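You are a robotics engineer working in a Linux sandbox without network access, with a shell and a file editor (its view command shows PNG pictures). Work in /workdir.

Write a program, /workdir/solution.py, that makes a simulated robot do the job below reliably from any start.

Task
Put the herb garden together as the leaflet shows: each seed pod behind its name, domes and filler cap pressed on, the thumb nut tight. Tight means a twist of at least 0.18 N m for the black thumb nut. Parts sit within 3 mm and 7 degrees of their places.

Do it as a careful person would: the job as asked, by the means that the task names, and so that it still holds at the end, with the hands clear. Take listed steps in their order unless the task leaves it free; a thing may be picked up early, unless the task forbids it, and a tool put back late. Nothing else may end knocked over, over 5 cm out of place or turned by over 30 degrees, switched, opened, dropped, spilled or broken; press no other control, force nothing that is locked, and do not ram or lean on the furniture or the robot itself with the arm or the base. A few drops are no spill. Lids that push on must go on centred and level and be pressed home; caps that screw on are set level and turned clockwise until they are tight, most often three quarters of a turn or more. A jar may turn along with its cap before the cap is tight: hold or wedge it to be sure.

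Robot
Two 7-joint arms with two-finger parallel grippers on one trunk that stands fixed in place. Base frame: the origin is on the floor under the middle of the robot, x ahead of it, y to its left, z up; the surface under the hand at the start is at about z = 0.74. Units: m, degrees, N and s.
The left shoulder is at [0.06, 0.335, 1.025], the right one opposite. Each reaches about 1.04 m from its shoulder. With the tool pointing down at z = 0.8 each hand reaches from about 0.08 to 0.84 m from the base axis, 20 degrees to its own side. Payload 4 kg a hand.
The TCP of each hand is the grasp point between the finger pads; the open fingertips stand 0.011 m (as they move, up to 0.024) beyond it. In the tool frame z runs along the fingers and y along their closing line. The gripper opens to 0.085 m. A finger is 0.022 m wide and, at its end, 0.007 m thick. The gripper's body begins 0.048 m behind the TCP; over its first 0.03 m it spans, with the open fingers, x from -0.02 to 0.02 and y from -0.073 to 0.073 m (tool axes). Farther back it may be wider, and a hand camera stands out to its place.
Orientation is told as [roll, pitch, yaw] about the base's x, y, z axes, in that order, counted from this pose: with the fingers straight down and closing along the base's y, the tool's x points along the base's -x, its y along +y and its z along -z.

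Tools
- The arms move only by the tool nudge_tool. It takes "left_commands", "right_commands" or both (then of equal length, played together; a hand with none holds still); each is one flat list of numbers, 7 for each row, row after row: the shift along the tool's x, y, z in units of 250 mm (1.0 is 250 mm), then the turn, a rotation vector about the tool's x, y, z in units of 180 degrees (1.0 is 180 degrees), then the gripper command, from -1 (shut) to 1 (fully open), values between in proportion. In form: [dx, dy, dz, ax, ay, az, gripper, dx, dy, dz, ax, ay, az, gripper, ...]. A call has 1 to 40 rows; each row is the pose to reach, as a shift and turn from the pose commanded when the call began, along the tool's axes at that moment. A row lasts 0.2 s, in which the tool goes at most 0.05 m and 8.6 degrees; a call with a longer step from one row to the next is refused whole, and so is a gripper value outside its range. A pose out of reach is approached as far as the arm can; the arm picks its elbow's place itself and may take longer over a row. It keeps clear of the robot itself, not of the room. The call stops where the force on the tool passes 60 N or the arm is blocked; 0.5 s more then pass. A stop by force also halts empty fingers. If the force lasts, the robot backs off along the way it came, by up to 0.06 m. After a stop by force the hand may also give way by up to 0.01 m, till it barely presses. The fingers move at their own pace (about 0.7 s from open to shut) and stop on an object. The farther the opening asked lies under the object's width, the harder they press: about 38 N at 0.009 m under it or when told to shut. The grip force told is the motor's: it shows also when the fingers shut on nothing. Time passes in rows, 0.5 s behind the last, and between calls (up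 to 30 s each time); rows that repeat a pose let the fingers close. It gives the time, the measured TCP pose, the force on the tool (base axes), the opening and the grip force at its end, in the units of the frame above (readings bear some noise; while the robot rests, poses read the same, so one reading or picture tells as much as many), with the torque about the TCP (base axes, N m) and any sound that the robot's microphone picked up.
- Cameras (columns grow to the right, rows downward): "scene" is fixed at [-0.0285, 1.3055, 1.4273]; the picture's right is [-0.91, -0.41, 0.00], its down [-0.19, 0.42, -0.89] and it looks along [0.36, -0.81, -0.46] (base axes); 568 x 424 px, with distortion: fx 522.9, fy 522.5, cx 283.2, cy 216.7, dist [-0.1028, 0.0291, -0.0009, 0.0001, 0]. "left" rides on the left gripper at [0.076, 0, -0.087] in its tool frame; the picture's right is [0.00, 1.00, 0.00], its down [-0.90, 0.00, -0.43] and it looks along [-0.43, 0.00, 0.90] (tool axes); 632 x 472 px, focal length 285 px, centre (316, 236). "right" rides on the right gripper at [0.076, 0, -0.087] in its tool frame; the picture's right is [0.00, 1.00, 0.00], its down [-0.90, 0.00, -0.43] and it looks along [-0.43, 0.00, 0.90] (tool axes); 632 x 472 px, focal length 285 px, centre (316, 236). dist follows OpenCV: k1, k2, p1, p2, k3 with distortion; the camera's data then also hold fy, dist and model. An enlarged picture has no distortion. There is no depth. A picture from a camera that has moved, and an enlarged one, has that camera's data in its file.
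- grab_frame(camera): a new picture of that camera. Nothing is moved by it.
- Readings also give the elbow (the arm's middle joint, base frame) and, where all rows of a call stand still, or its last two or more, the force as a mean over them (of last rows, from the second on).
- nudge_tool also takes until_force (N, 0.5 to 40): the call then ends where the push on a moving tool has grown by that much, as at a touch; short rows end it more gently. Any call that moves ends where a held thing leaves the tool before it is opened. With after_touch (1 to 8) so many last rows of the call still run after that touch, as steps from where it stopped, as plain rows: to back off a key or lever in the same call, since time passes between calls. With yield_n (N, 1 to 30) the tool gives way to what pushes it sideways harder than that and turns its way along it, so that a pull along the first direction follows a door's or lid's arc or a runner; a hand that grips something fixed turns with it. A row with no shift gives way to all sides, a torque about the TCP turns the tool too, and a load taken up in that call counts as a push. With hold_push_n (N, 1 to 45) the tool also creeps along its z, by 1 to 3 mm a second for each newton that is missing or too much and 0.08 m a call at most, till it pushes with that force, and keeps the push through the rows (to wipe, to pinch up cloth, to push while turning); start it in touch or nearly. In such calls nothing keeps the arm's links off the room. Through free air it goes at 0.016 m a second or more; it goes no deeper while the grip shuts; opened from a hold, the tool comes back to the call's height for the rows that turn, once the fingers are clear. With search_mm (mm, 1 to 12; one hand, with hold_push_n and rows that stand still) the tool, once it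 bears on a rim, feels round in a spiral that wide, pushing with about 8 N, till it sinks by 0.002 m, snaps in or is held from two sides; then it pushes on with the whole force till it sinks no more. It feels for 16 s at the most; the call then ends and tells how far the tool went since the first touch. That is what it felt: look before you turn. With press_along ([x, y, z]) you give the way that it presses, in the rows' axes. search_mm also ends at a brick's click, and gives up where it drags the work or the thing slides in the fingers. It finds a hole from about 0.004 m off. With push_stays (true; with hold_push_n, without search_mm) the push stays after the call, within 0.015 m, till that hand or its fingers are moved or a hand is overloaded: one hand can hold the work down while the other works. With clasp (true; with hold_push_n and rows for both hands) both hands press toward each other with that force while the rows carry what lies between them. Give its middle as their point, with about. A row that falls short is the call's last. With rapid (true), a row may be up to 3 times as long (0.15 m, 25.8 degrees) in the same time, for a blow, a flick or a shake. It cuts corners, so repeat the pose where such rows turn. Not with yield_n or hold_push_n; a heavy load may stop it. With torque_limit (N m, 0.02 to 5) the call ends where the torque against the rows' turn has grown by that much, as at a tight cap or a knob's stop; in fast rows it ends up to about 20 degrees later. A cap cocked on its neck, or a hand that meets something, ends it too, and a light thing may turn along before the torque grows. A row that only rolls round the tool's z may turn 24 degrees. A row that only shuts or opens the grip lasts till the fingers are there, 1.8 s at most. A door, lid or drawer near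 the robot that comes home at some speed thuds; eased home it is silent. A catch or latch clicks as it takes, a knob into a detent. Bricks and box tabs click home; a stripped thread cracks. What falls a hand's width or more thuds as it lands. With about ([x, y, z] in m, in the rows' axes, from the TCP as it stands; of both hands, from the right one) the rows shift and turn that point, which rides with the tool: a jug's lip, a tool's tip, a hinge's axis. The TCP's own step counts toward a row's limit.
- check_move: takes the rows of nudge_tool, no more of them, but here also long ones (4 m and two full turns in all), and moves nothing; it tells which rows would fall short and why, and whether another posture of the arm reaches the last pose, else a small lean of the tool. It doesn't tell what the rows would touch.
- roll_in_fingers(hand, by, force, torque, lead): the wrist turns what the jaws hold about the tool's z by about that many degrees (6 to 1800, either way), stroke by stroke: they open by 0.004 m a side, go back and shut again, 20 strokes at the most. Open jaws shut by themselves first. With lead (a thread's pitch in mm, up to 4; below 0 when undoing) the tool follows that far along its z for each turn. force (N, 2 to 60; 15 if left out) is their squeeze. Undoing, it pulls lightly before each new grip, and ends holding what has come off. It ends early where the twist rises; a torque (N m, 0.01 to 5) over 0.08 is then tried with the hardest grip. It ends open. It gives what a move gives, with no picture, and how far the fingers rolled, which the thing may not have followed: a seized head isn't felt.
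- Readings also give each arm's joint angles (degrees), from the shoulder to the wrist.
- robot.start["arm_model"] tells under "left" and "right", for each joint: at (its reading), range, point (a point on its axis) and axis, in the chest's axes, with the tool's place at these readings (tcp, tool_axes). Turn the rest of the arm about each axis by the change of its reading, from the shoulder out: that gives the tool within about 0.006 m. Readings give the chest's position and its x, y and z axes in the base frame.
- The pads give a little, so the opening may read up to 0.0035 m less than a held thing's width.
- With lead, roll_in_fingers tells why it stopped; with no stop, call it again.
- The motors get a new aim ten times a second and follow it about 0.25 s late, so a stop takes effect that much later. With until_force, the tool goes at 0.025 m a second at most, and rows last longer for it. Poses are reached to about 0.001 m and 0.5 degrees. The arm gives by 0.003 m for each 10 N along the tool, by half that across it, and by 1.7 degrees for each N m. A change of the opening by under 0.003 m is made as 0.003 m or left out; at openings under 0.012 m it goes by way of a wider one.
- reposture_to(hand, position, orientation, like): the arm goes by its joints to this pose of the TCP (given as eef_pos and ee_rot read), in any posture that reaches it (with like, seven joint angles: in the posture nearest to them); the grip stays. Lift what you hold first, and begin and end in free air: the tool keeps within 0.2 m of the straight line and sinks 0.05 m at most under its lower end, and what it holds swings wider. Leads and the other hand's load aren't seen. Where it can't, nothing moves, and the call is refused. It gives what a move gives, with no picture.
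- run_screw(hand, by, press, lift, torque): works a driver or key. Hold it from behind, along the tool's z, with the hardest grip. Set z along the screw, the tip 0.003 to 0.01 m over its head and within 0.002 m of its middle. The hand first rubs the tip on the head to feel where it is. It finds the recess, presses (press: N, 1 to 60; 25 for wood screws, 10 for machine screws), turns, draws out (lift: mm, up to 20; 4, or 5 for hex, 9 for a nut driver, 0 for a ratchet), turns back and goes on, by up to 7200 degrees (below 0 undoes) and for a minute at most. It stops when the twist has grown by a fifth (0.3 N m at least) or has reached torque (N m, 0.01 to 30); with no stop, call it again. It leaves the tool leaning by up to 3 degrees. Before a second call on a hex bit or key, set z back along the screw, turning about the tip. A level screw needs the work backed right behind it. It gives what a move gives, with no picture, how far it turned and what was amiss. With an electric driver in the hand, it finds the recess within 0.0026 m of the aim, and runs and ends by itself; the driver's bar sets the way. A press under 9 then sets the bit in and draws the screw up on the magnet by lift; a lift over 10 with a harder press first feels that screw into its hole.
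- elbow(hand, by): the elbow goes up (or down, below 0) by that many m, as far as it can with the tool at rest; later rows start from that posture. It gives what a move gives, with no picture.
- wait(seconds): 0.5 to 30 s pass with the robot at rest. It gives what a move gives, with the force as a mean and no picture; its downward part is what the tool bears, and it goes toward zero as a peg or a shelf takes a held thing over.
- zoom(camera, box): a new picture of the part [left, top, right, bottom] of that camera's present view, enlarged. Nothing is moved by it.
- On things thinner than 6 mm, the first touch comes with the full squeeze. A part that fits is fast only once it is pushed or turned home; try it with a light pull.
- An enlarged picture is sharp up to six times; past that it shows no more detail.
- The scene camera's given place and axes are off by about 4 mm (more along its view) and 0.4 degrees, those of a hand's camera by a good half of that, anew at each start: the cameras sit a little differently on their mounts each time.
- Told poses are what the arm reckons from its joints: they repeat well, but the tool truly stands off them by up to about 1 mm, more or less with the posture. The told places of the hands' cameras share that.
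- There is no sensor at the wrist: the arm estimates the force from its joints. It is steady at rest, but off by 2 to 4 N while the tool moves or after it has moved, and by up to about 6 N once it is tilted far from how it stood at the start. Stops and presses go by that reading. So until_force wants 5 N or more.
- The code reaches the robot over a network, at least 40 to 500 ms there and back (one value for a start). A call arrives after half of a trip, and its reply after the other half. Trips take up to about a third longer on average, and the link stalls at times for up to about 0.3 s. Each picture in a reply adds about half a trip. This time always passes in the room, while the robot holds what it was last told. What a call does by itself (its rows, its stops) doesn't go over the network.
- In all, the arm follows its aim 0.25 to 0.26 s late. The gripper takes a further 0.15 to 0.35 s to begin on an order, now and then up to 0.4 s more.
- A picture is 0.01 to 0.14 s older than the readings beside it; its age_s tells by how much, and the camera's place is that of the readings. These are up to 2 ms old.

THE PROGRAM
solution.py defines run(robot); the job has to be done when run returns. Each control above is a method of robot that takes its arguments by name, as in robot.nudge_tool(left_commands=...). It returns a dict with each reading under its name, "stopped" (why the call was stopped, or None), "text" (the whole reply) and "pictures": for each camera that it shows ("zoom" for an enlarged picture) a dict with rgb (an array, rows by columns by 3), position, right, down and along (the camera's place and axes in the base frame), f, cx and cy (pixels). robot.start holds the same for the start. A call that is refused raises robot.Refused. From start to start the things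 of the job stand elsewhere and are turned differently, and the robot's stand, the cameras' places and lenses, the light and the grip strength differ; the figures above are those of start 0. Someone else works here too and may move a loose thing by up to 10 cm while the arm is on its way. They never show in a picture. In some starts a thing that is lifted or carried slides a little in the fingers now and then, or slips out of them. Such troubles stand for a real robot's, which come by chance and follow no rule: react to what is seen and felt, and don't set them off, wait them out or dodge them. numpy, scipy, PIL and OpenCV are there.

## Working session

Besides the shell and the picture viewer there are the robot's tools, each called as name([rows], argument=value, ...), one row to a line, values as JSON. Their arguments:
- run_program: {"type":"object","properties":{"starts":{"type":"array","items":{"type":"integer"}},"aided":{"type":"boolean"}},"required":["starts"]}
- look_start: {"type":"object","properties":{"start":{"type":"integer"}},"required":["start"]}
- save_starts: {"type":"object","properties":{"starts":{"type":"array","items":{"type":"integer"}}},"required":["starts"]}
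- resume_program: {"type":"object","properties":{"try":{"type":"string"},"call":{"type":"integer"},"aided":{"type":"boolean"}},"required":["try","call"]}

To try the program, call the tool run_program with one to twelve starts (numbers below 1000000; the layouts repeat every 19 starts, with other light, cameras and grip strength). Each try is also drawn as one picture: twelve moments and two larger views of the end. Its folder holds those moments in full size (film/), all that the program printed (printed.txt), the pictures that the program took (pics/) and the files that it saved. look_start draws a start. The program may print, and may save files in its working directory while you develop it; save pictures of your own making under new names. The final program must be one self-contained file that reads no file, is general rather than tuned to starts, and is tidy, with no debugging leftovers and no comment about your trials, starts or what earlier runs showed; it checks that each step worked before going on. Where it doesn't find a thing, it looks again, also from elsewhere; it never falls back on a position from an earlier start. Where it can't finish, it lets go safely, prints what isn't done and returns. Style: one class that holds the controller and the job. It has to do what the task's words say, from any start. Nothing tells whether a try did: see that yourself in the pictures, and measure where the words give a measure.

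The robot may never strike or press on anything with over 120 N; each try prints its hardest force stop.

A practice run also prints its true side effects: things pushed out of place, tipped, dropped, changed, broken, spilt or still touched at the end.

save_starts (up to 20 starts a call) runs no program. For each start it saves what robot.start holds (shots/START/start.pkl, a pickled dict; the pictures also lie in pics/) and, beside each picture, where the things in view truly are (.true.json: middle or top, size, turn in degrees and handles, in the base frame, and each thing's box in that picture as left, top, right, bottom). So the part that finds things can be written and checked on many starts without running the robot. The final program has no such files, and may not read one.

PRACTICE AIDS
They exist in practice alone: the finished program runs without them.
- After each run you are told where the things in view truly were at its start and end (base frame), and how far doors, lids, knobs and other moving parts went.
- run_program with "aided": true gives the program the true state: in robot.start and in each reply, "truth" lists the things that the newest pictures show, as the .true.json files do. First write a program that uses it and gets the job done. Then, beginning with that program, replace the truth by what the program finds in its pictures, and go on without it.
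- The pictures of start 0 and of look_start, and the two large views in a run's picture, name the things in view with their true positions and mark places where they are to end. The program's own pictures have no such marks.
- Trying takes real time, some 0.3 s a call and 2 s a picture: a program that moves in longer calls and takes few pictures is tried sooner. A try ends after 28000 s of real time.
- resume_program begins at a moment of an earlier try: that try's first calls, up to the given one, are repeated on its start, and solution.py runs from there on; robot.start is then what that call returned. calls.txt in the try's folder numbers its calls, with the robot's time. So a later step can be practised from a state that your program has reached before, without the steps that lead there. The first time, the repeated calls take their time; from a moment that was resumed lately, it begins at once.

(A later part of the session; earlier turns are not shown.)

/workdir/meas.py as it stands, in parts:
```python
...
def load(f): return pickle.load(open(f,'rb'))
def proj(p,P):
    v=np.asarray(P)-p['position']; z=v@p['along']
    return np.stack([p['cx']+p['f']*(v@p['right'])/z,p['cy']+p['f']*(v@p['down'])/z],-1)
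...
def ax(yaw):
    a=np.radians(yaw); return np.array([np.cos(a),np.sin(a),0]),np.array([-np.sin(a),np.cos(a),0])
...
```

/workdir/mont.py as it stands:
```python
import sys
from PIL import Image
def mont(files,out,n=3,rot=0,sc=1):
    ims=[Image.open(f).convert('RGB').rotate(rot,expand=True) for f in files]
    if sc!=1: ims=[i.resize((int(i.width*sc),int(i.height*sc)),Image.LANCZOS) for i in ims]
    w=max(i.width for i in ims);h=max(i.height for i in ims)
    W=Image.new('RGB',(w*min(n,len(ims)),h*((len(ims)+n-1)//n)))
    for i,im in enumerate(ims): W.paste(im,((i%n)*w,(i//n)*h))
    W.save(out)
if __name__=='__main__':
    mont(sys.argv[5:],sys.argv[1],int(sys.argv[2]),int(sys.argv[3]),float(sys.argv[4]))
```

View /workdir/v/m1.png

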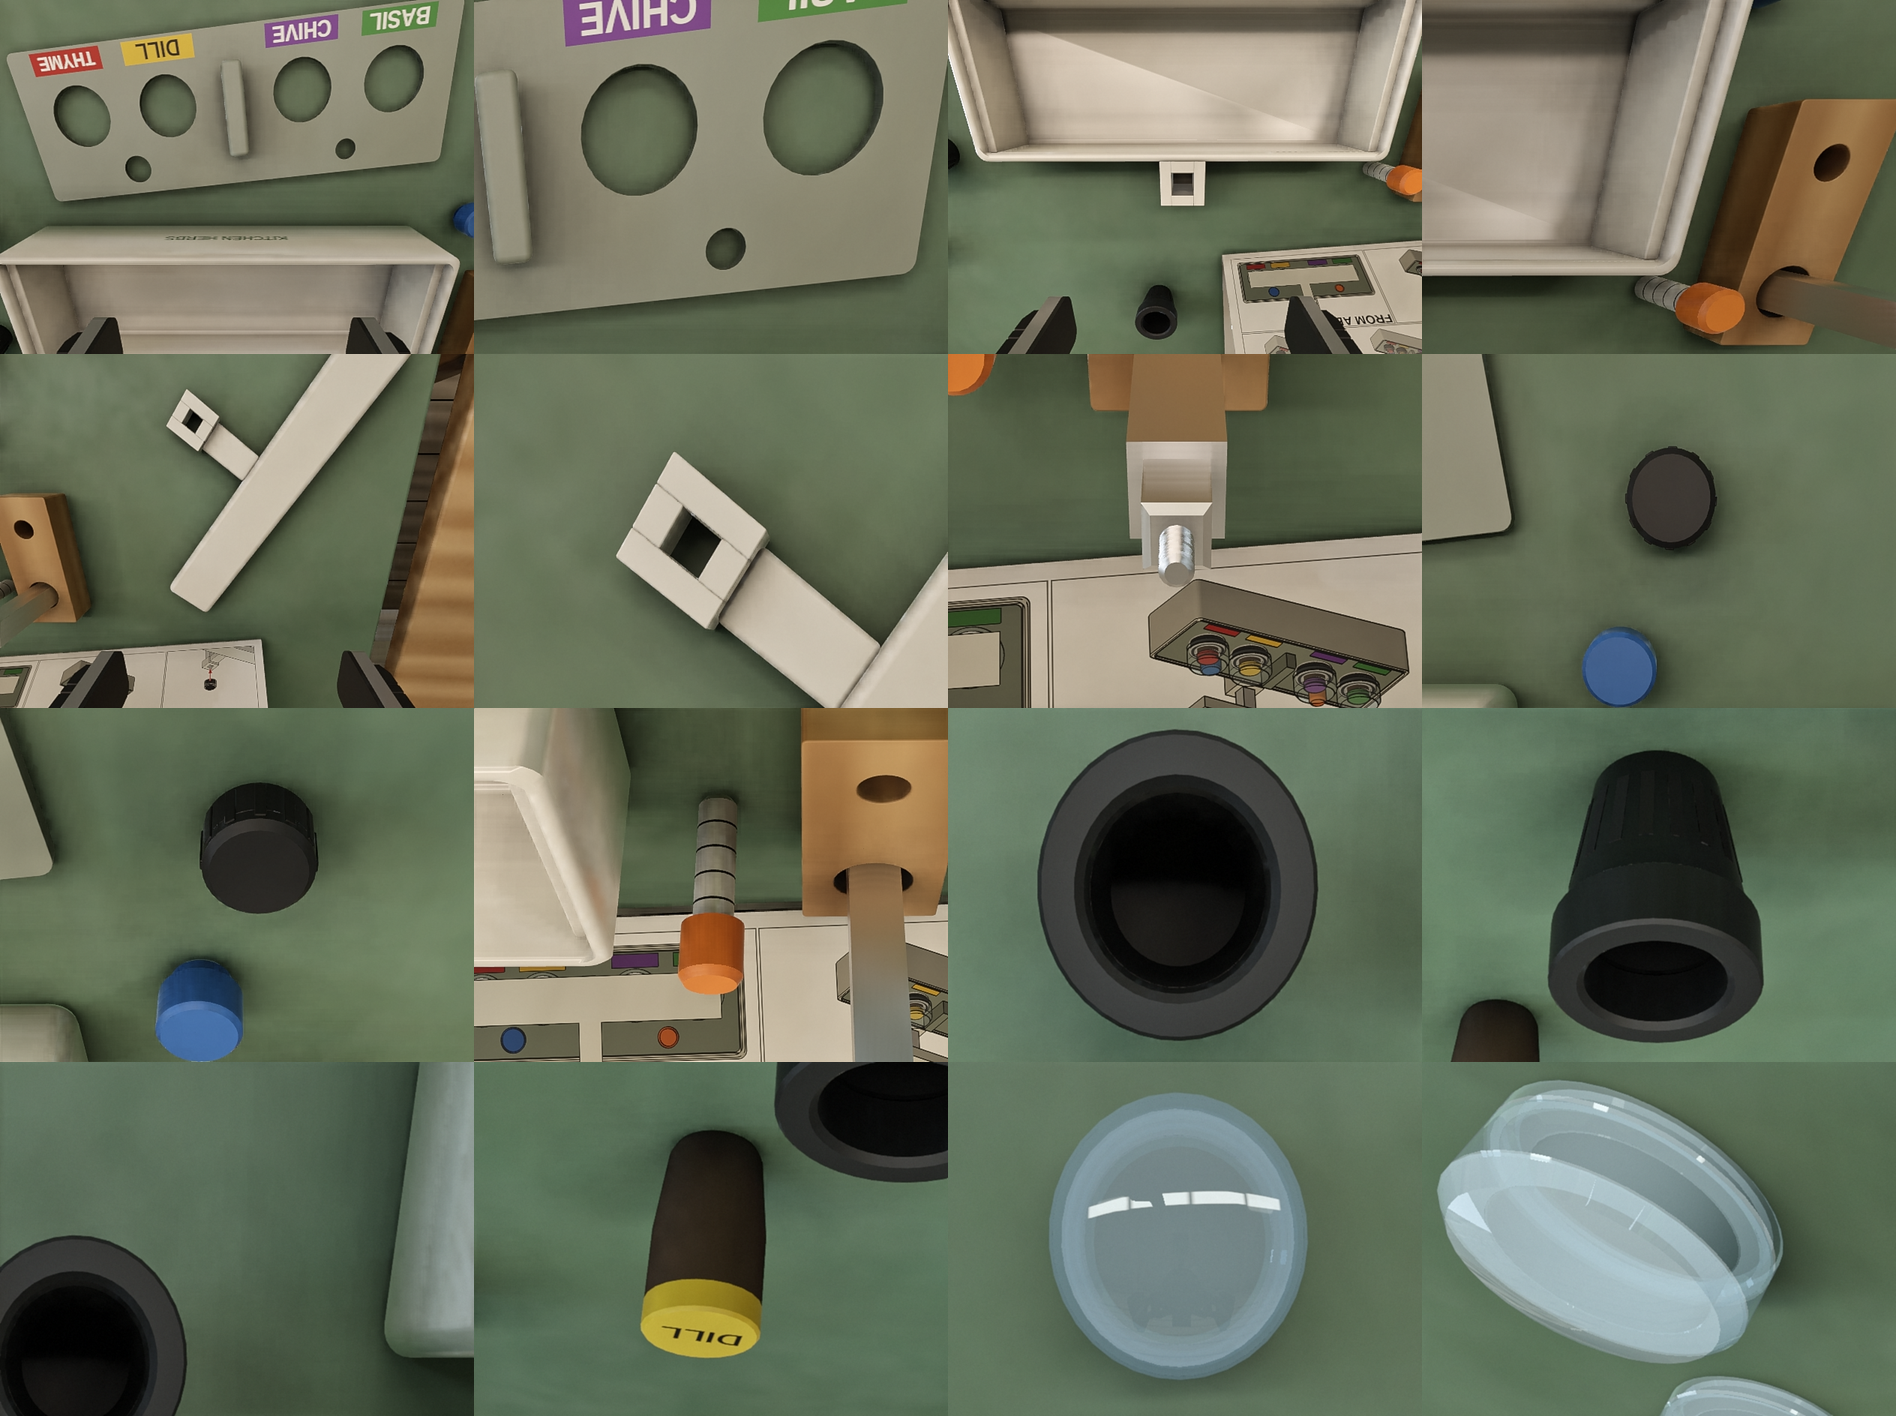

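View /workdir/v/m2.png

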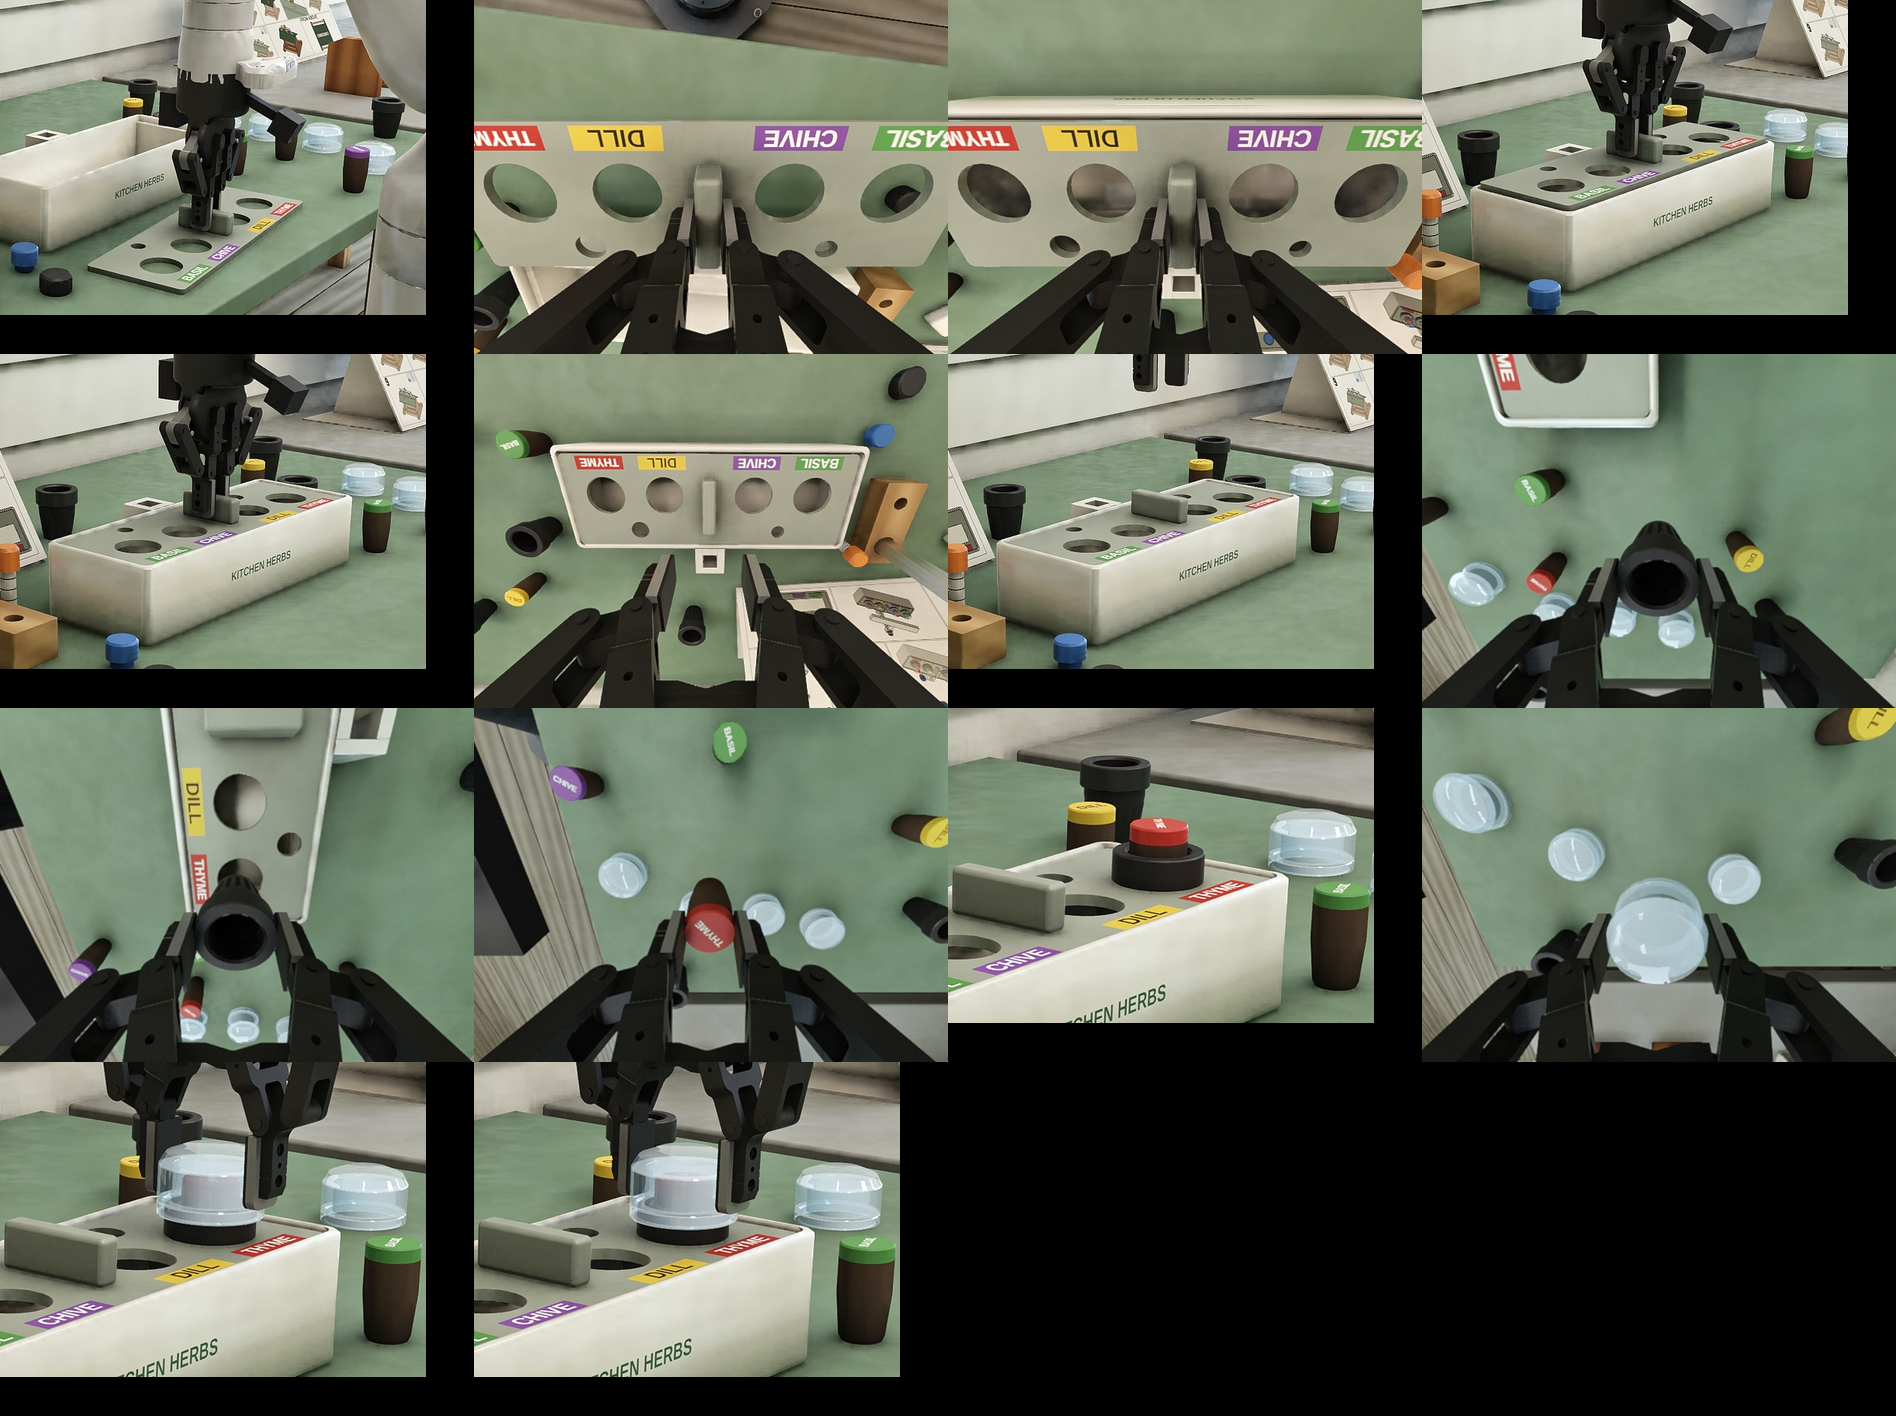

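```bash
cd /workdir; cat > lay.py <<'E'
import json,glob,numpy as np,cv2
def truth(s):
    T=[]
    for f in sorted(glob.glob(f'shots/{s}/pics/*.true.json')):
        for t in json.load(open(f))['things']:
            if not any(q['name']==t['name'] and np.linalg.norm(np.array(q['centre'])-t['centre'])<.005 for q in T): T.append(t)
    return T
if __name__=='__main__':
  ims=[]
  for s in range(19):
    im=np.full((300,470,3),255,np.uint8)
    P=lambda x,y:(int(235-y*350),int(335-x*350))
    for sh in (.335,-.335):
        cv2.circle(im,P(.06,sh),int(.715*350),(200,200,200),1)
    for t in truth(s):
        c=t['centre'];n=t['name'];a=np.radians(t['yaw']);ex=np.array([np.cos(a),np.sin(a)]);ey=np.array([-np.sin(a),np.cos(a)])
        col={'net':(0,0,0),'gre':(0,160,0),'pur':(160,0,160),'yel':(0,200,220),'red':(0,0,220),'cle':(255,180,100),'ora':(0,120,255)}.get(n[:3],(90,90,90))
        if 'deck' in n: col=(90,90,90)
        if any(k in n for k in('trough','deck','hood','post')):
            w,h=t['size'][:2]
            pts=[P(*(np.array(c[:2])+ex*i*w/2+ey*j*h/2)) for i,j in((1,1),(1,-1),(-1,-1),(-1,1))]
            cv2.polylines(im,[np.array(pts)],True,col,1); cv2.line(im,P(*c[:2]),P(*(np.array(c[:2])+ey*h/2)),col,1)
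        else: cv2.circle(im,P(*c[:2]),int(t['size'][0]/2*350),col,-1)
    cv2.putText(im,str(s),(5,20),0,.7,(0,0,0),2); cv2.rectangle(im,(0,0),(469,299),(0,0,0))
    ims.append(im)
  ims.append(ims[0]*0+255)
  cv2.imwrite('v/lay.png',np.vstack([np.hstack(ims[i:i+4]) for i in range(0,20,4)]))
E
python3 lay.py
```

```text
(no output)
```

View /workdir/v/lay.png

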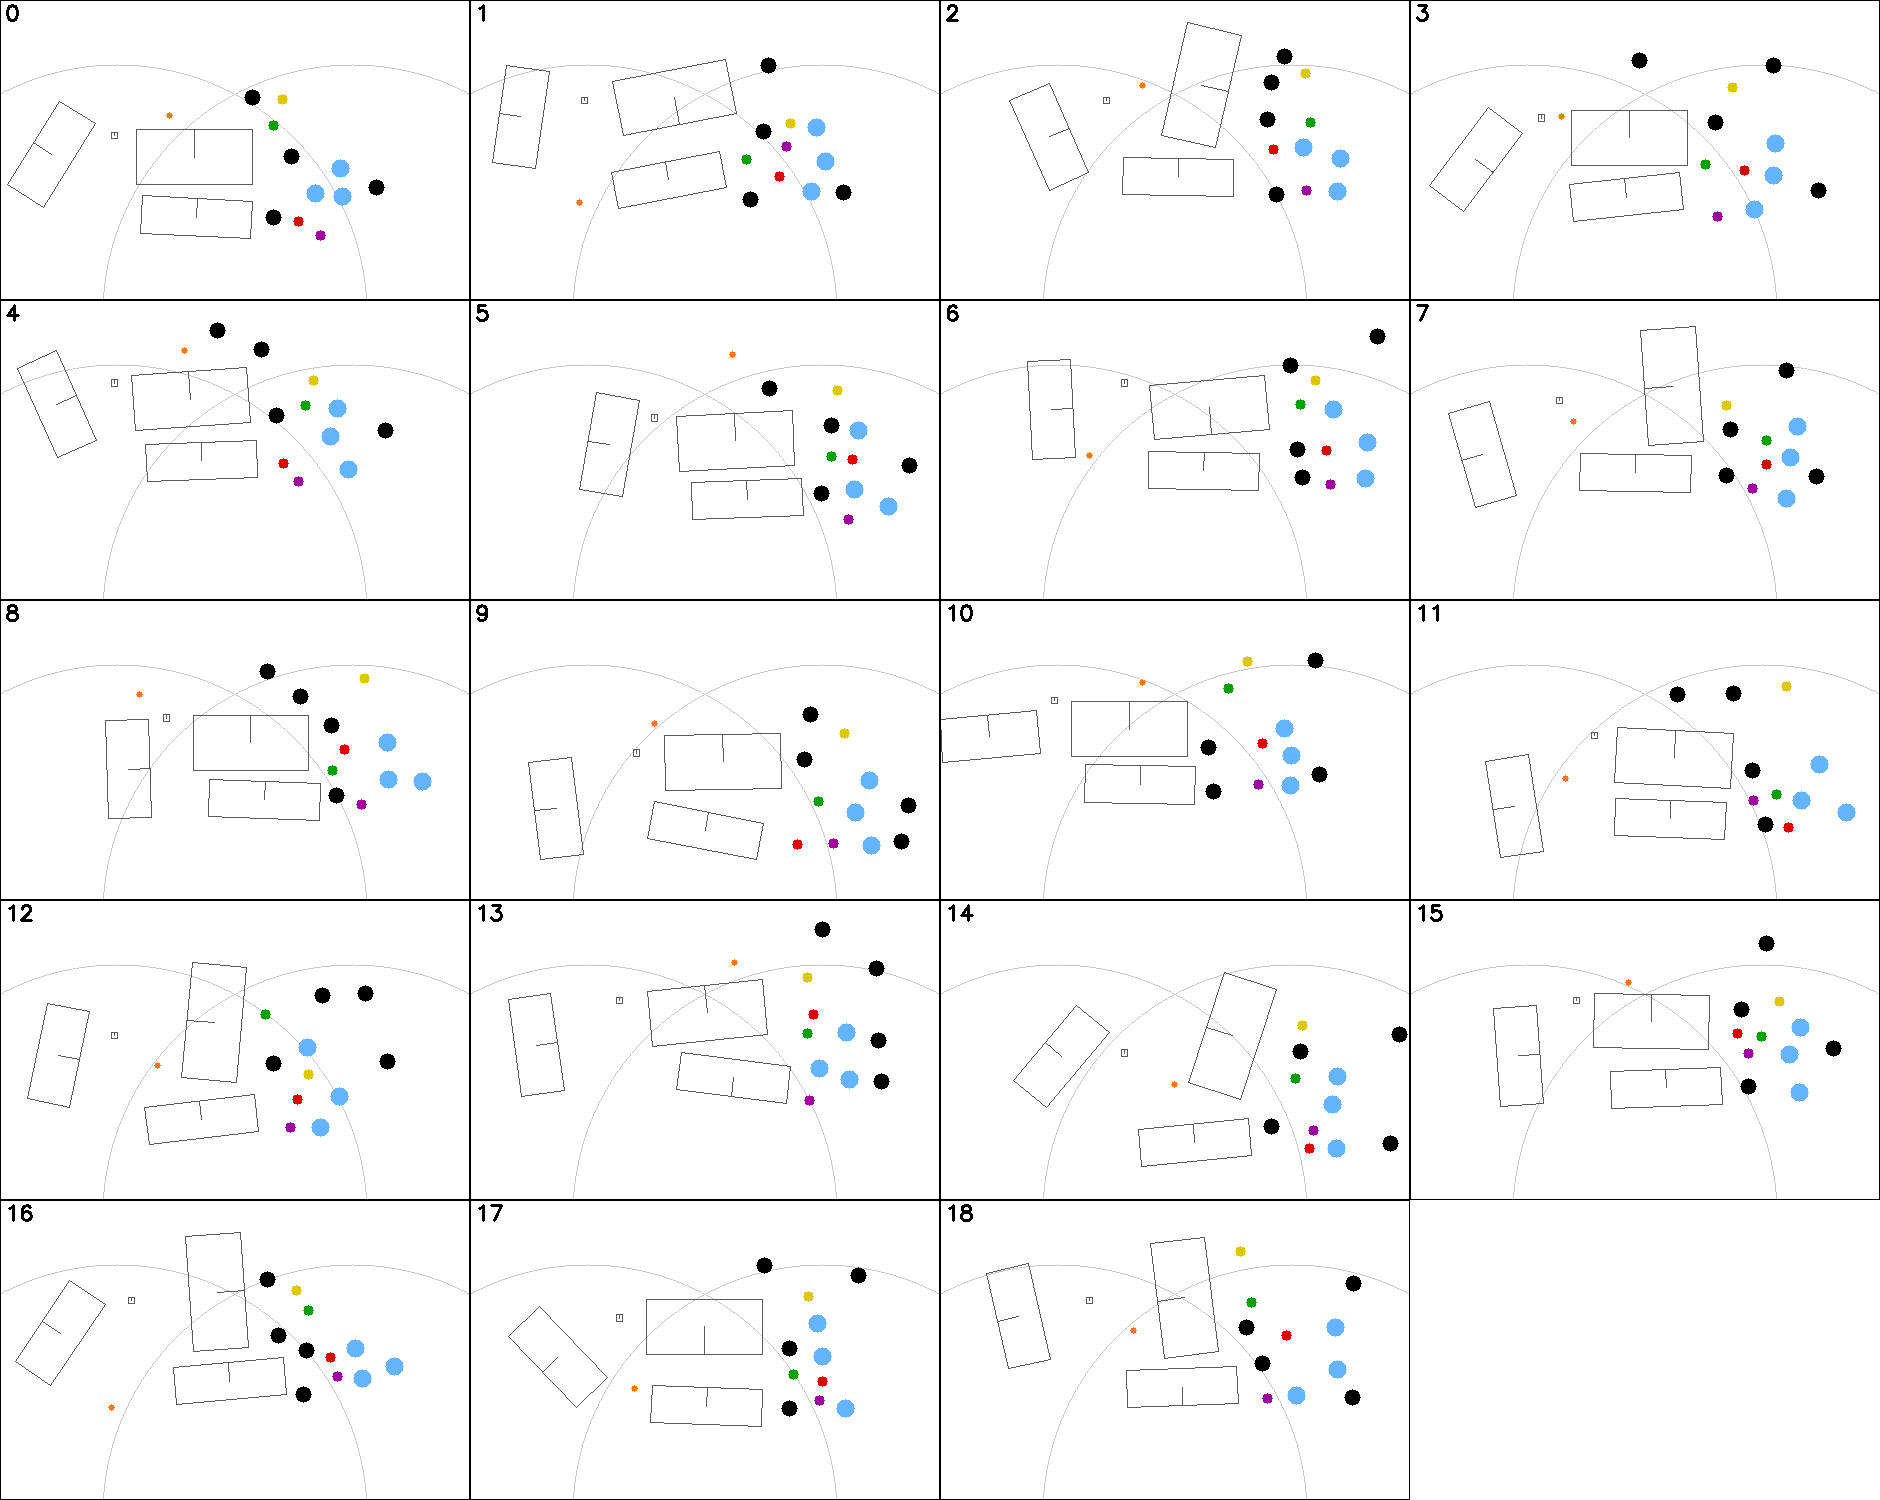

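```bash
cd /workdir; python3 mont.py v/m1.png 5 0 0.6 $(for s in $(seq 3 18); do echo shots/$s/pics/000_left.png; done) shots/{4,9,13,16}/pics/000_right.png; ls runs/007_start3 runs/008_start3 runs/010_start3 runs/011_start3 | tr '\n' ' '
```

```text
runs/007_start3: a1.pkl a1.png a2.pkl a2.png a3.pkl a3.png a4.pkl a4.png a5.pkl a5.png a6.pkl a6.png a7.pkl a7.png a8.pkl a8.png a9.pkl a9.png b1.pkl b1.png b2.pkl b2.png calls.txt film film.png pics printed.txt solution.py  runs/008_start3: a1.pkl a1.png a2.pkl a2.png a3.pkl a3.png a4.pkl a4.png a5.pkl a5.png a6.pkl a6.png a7.pkl a7.png a8.pkl a8.png a9.pkl a9.png calls.txt film film.png pics printed.txt solution.py  runs/010_start3: a1.pkl a1.png a2.pkl a2.png a3.pkl a3.png a4.pkl a4.png calls.txt film film.png pics printed.txt solution.py  runs/011_start3: a0.pkl a0.png a1.pkl a1.png a3.pkl a3.png a5.pkl a5.png a6.pkl a6.png a7.pkl a7.png calls.txt film film.png pics printed.txt solution.py 
```

View /workdir/v/m1.png

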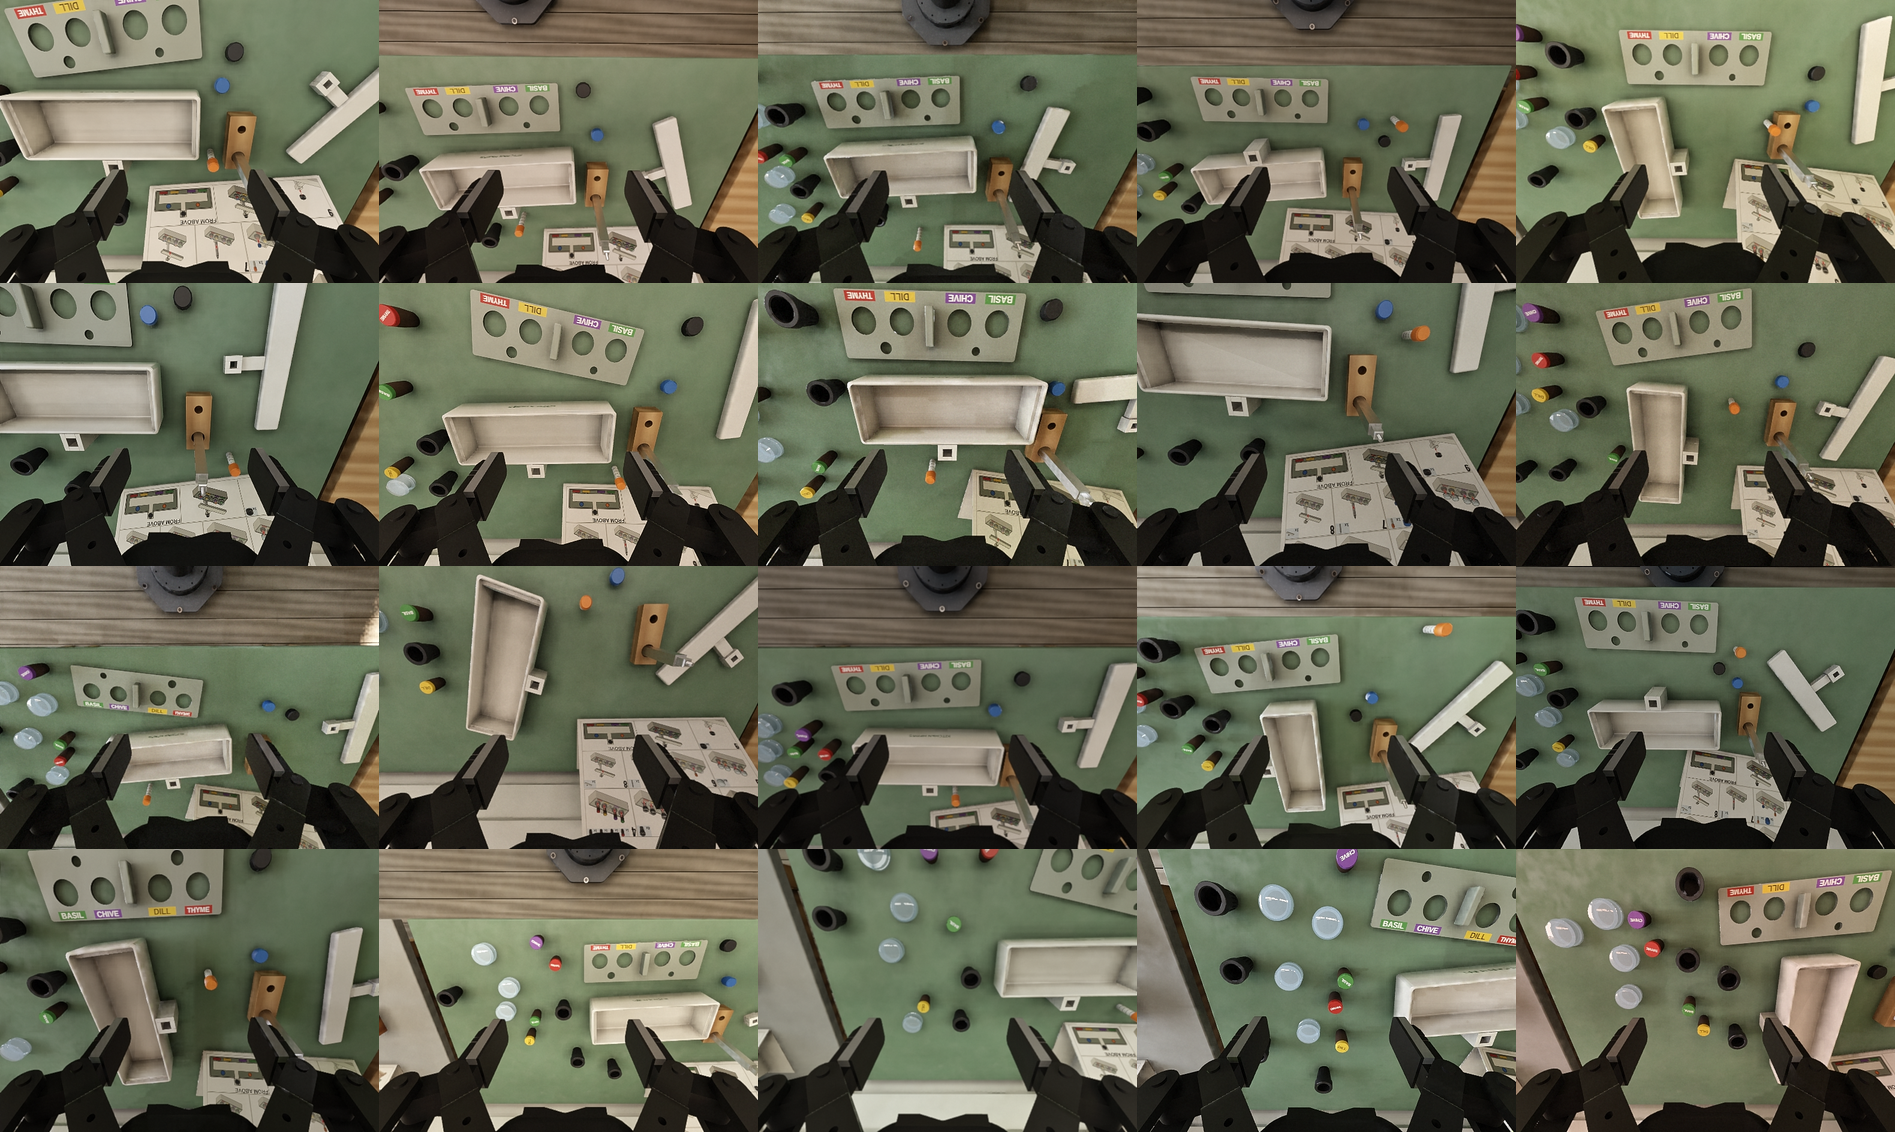

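```bash
cd /workdir/runs; python3 ../mont.py ../v/m1.png 4 0 0.75 008_start3/a?.png 010_start3/a?.png 007_start3/a{1,2,3,4,5,6,7}.png
```

```text
(no output)
```

View /workdir/v/m1.png

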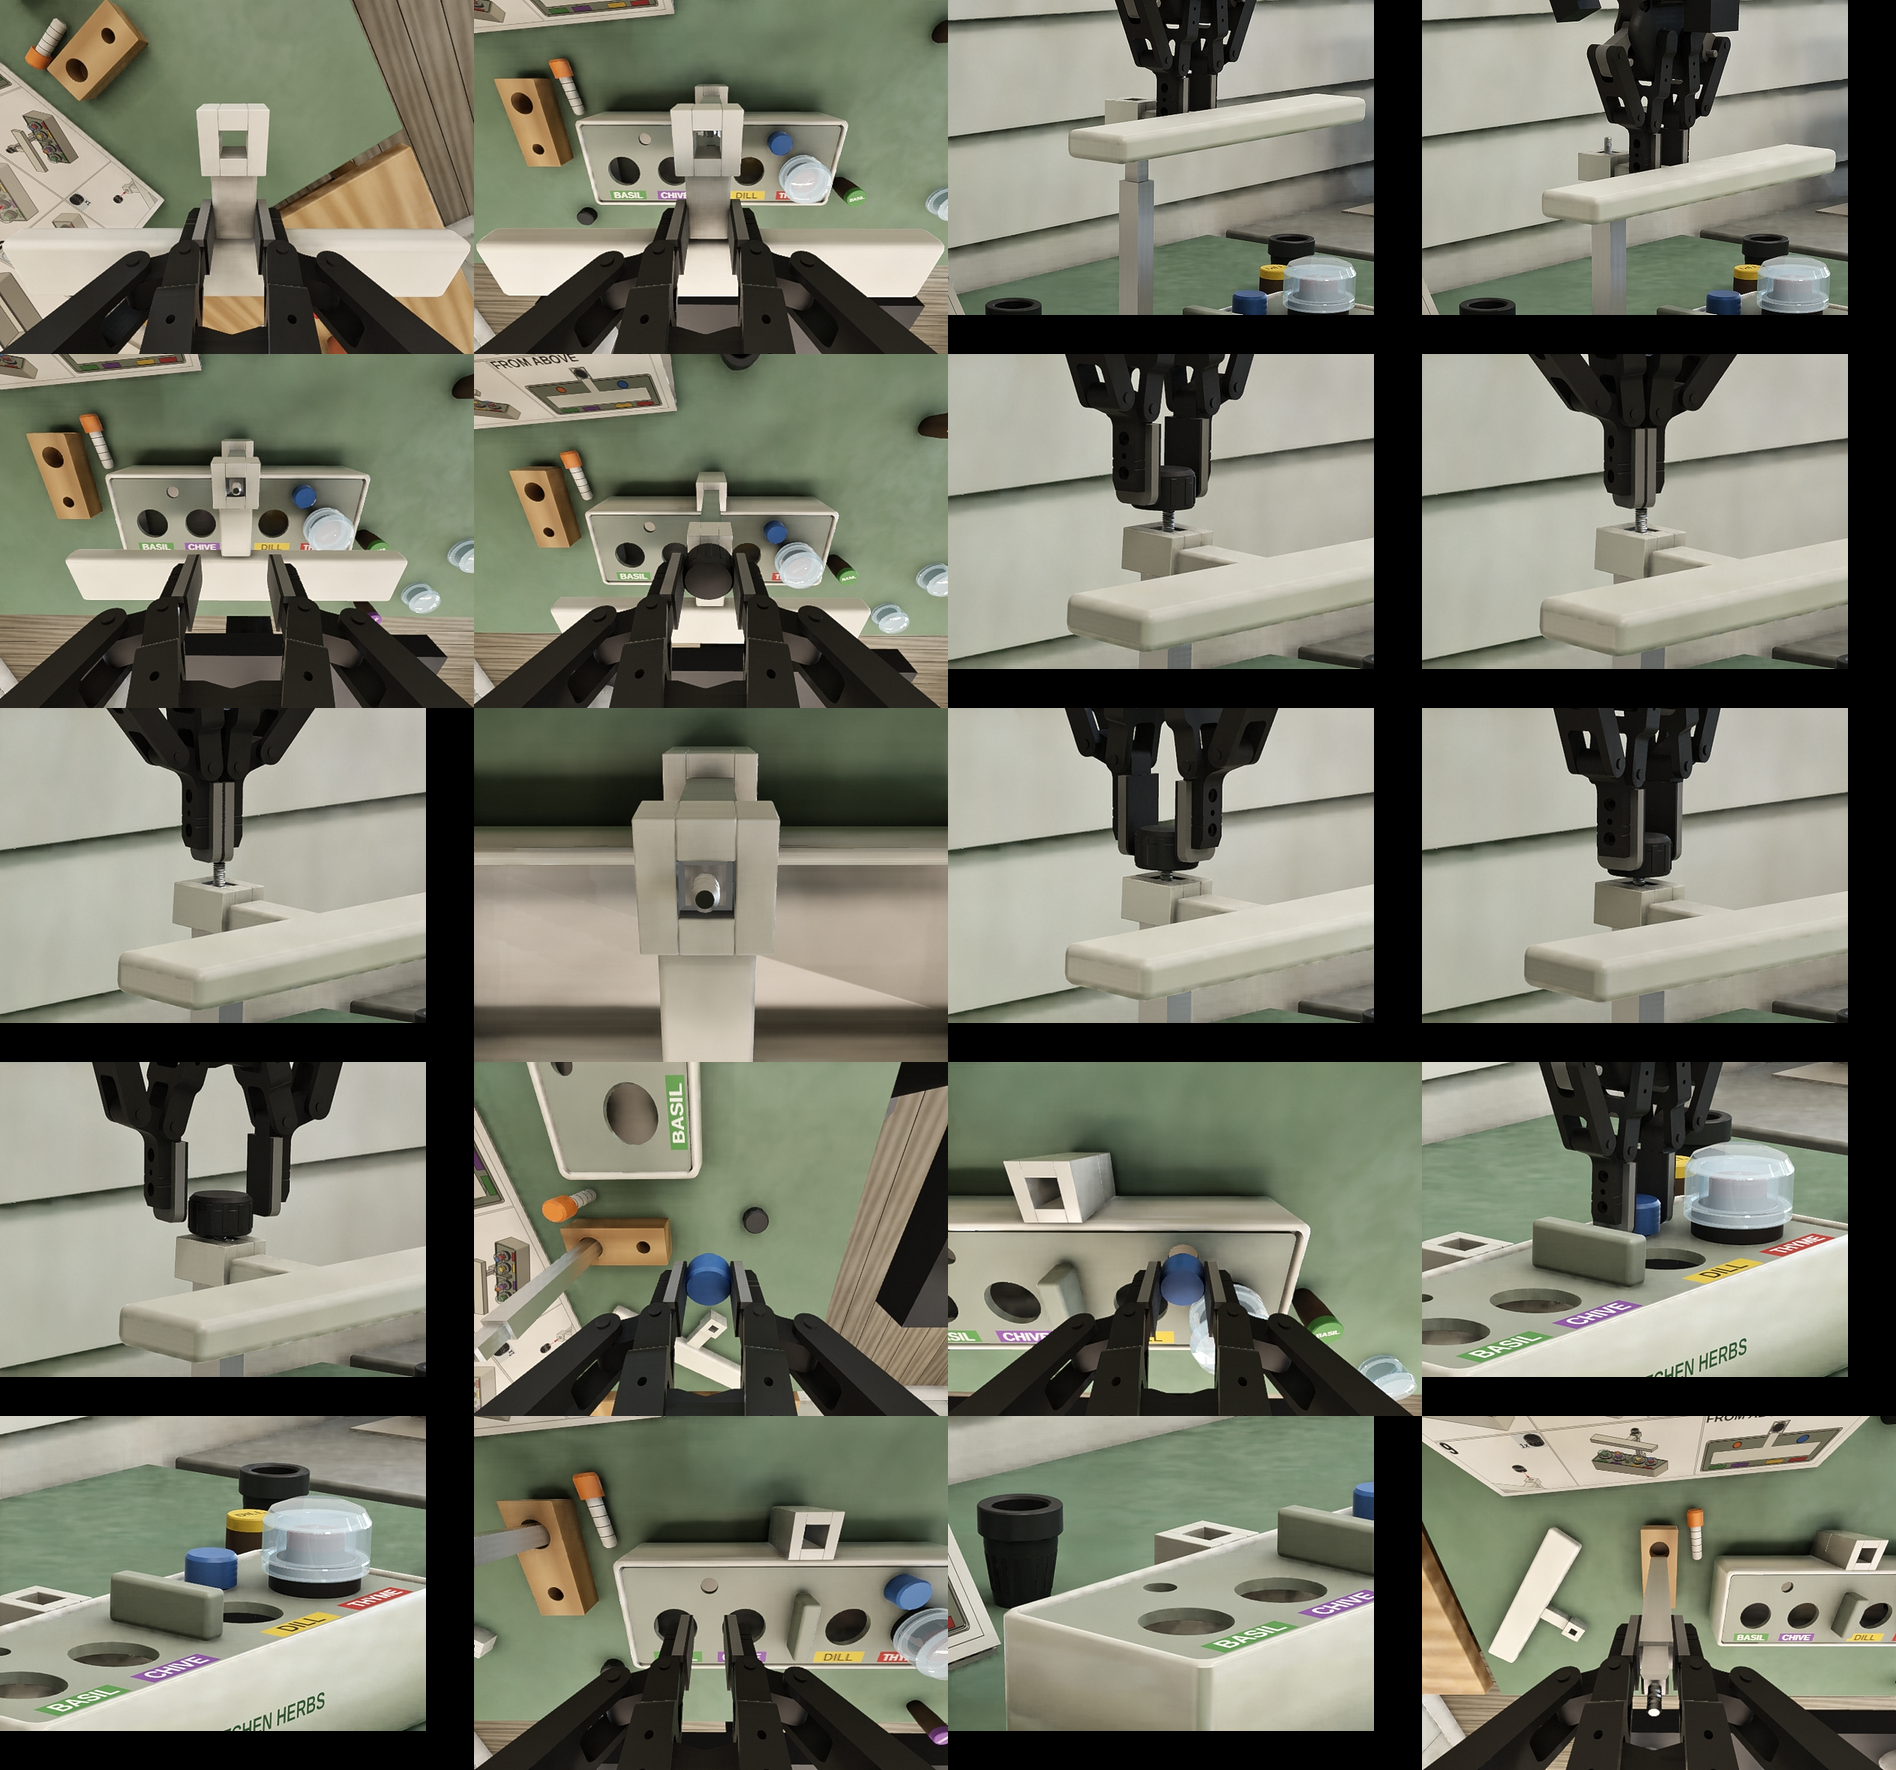

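```bash
cd /workdir; cat > col.py <<'E'
import pickle,numpy as np,cv2
from lay import truth
from meas import proj,ax
def norm(rgb):
    im=cv2.GaussianBlur(rgb.astype(np.float32),(0,0),.7)+4
    s=im[:280:3,::3].reshape(-1,3); g=np.log(s[:,1]/s[:,0]); b=np.log(s[:,1]/s[:,2])
    m=(b>.17)&(g>-.0)&(g+b>.3)&(s[:,1]>50)
    ref=np.median(s[m],0)
    return np.log(im/ref),ref
S={}
for s in range(19):
    st=pickle.load(open(f'shots/{s}/start.pkl','rb'));T=truth(s)
    for h in('left','right'):
        p=st['pictures'][h]; L,ref=norm(p['rgb']); print(s,h,(ref-4).round(),np.log(ref[[0,2]]/ref[1]).round(2),end=' | ')
        def add(k,P):
            uv=proj(p,np.array(P).reshape(-1,3))
            for u,v in uv:
                if 0<u<631 and 0<v<278: S.setdefault(k,[]).append(L[int(v),int(u)])
        rng=np.random.default_rng(s)
        for t in T:
            c=np.array(t['centre']);n=t['name'];top=np.array([*c[:2],t['foot_top_z'][1]]);ex,ey=ax(t['yaw'])
            ring=lambda r,k=12:np.array([[r*np.cos(a),r*np.sin(a),0] for a in np.arange(k)*6.283/k])
            if 'pod' in n:
                add(n.split()[0],top+ring(.009)); 
                if np.linalg.norm(c[:2]-p['position'][:2])>.25: add('brown',top+ring(.004)-[0,0,.045])
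            if 'basket' in n: add('black',top+ring(.018)); add('black',top+ring(.005)-[0,0,.04])
            if 'dome' in n: add('dome',top+ring(.016)); add('dome',top+ring(.02)-[0,0,.03])
            if 'dipstick' in n: add('orange',top+ring(.004));add('orange',top+ring(.003)-[0,0,.015])
            if 'deck' in n: add('deck',[[*c[:2],.748]+ex*x+ey*y for x,y in[(-.14,.035),(.14,.035),(-.04,.035),(.04,.035),(-.083,-.02),(.083,-.02),(.115,.035),(-.115,.035)]])
            if 'trough' in n: add('white',[top+ex*rng.uniform(-.15,.15)+ey*rng.uniform(-.07,.03) for i in range(20)])
            if 'hood' in n: add('hood',[top+ex*rng.uniform(-.13,.13)+ey*rng.uniform(-.05,-.025) for i in range(20)])
            if 'post' in n: add('wood',[[c[0]-.03+i*.004,c[1]+j*.012,.775] for i in(-1,0,1) for j in(-1,1)])
        im=p['rgb'].astype(int); ys,xs=np.nonzero((im[:280,:,2]>im[:280,:,0]*1.9+10)&(im[:280,:,2]>70))
        for i in rng.permutation(len(ys))[:10]: S.setdefault('blue',[]).append(L[ys[i],xs[i]])
        P=np.c_[rng.uniform(.25,.8,150),rng.uniform(-.55,.55,150),np.full(150,.74)]
        P=[q for q in P if all(np.linalg.norm(q[:2]-t['centre'][:2])>t['size'][0]/2+.07 for t in T)]
        add('table',P)
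    print()
im=np.full((900,1800,3),255,np.uint8)
cols=dict(table=(90,150,90),deck=(120,120,120),white=(200,180,255),hood=(255,120,255),black=(0,0,0),brown=(20,60,110),green=(0,255,0),purple=(180,0,130),yellow=(0,220,240),red=(0,0,255),blue=(255,0,0),orange=(0,140,255),dome=(255,200,0),wood=(120,170,200))
for k,v in S.items():
    v=np.array(v); f=np.c_[v.mean(1),v[:,0]-v[:,1],v[:,2]-v[:,1]]
    print(k,len(v),*[np.percentile(f[:,i],[5,25,50,75,95]).round(2) for i in range(3)])
    for l,a,b in f:
        cv2.circle(im,(int(330+a*330),int(450-b*330)),2,cols[k],-1); cv2.circle(im,(int(1300+(a+b)*200),int(280-l*280)),2,cols[k],-1)
cv2.imwrite('v/m1.png',im)
E
python3 col.py
```

```text
0 left [104. 119.  85.] [-0.14 -0.33] | 0 right [101. 116.  85.] [-0.13 -0.29] | 
1 left [115. 125.  95.] [-0.09 -0.26] | 1 right [110. 124.  98.] [-0.12 -0.23] | 
2 left [84. 98. 69.] [-0.14 -0.34] | 2 right [ 89. 106.  79.] [-0.16 -0.28] | 
3 left [110. 124.  95.] [-0.11 -0.25] | 3 right [123. 149. 120.] [-0.18 -0.2 ] | 
4 left [112. 121.  91.] [-0.07 -0.28] | 4 right [135. 148. 112.] [-0.09 -0.27] | 
5 left [ 92. 108.  79.] [-0.15 -0.29] | 5 right [ 93. 112.  87.] [-0.17 -0.24] | 
6 left [ 92. 102.  76.] [-0.1  -0.28] | 6 right [102. 119.  93.] [-0.14 -0.23] | 
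7 left [125. 138. 100.] [-0.1  -0.31] | 7 right [126. 137.  99.] [-0.09 -0.31] | 
8 left [ 93. 109.  84.] [-0.15 -0.25] | 8 right [103. 120.  94.] [-0.15 -0.23] | 
9 left [116. 128.  97.] [-0.09 -0.27] | 9 right [104. 120.  93.] [-0.14 -0.25] | 
10 left [104. 119.  90.] [-0.13 -0.26] | 10 right [ 93. 106.  80.] [-0.13 -0.27] | 
11 left [85. 97. 75.] [-0.13 -0.25] | 11 right [ 99. 114.  92.] [-0.14 -0.22] | 
12 left [100. 110.  80.] [-0.09 -0.3 ] | 12 right [ 99. 107.  77.] [-0.08 -0.32] | 
13 left [103. 121.  91.] [-0.15 -0.27] | 13 right [105. 123.  97.] [-0.16 -0.24] | 
14 left [ 94. 104.  78.] [-0.09 -0.27] | 14 right [110. 127. 101.] [-0.14 -0.21] | 
15 left [85. 99. 76.] [-0.14 -0.25] | 15 right [100. 116.  92.] [-0.15 -0.23] | 
16 left [102. 120.  93.] [-0.15 -0.24] | 16 right [100. 104.  75.] [-0.03 -0.3 ] | 
17 left [ 87. 102.  79.] [-0.15 -0.24] | 17 right [105. 118.  91.] [-0.12 -0.25] | 
18 left [84. 96. 72.] [-0.13 -0.27] | 18 right [ 99. 115.  91.] [-0.14 -0.22] | 
white 352 [-0.03  0.27  0.4   0.48  0.61] [0.16 0.18 0.19 0.21 0.24] [0.07 0.12 0.14 0.16 0.19]
deck 257 [0.2  0.27 0.31 0.37 0.45] [0.12 0.13 0.14 0.15 0.16] [0.08 0.1  0.12 0.13 0.16]
brown 348 [-1.82 -1.63 -1.51 -1.4  -1.17] [0.31 0.37 0.41 0.44 0.48] [-0.16 -0.11 -0.06 -0.02  0.06]
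black 1631 [-2.28 -1.66 -1.2  -0.7  -0.3 ] [0.06 0.13 0.17 0.2  0.31] [0.04 0.1  0.15 0.18 0.24]
wood 82 [-0.16 -0.04  0.04  0.1   0.22] [0.36 0.38 0.41 0.43 0.47] [-0.28 -0.23 -0.21 -0.19 -0.14]
hood 257 [0.53 0.59 0.63 0.65 0.71] [0.14 0.15 0.16 0.17 0.19] [0.15 0.17 0.18 0.19 0.2 ]
dome 1516 [0.13 0.31 0.41 0.53 0.78] [0.01 0.04 0.05 0.07 0.12] [0.22 0.24 0.26 0.28 0.31]
blue 230 [-0.67 -0.29 -0.11 -0.04  0.02] [-0.46 -0.35 -0.31 -0.28 -0.23] [0.57 0.64 0.67 0.69 0.78]
table 296 [-0.62 -0.09  0.03  0.12  0.32] [-0.03 -0.01  0.01  0.22  0.28] [-0.03  0.    0.03  0.08  0.16]
green 235 [-0.13 -0.04  0.01  0.14  0.54] [-0.32 -0.29 -0.24 -0.12  0.05] [-0.41 -0.37 -0.32 -0.13  0.1 ]
orange 300 [-0.17 -0.    0.08  0.2   0.27] [0.49 0.56 0.61 0.65 0.69] [-0.68 -0.61 -0.52 -0.41 -0.29]
purple 235 [0.08 0.13 0.16 0.24 0.58] [0.23 0.41 0.54 0.59 0.63] [0.34 0.6  0.73 0.78 0.83]
yellow 84 [-0.02  0.15  0.21  0.28  0.39] [0.15 0.25 0.27 0.28 0.3 ] [-0.8  -0.73 -0.68 -0.55 -0.23]
red 255 [-0.34 -0.25 -0.1   0.03  0.5 ] [0.35 0.84 0.99 1.21 1.35] [0.02 0.07 0.1  0.13 0.19]
```

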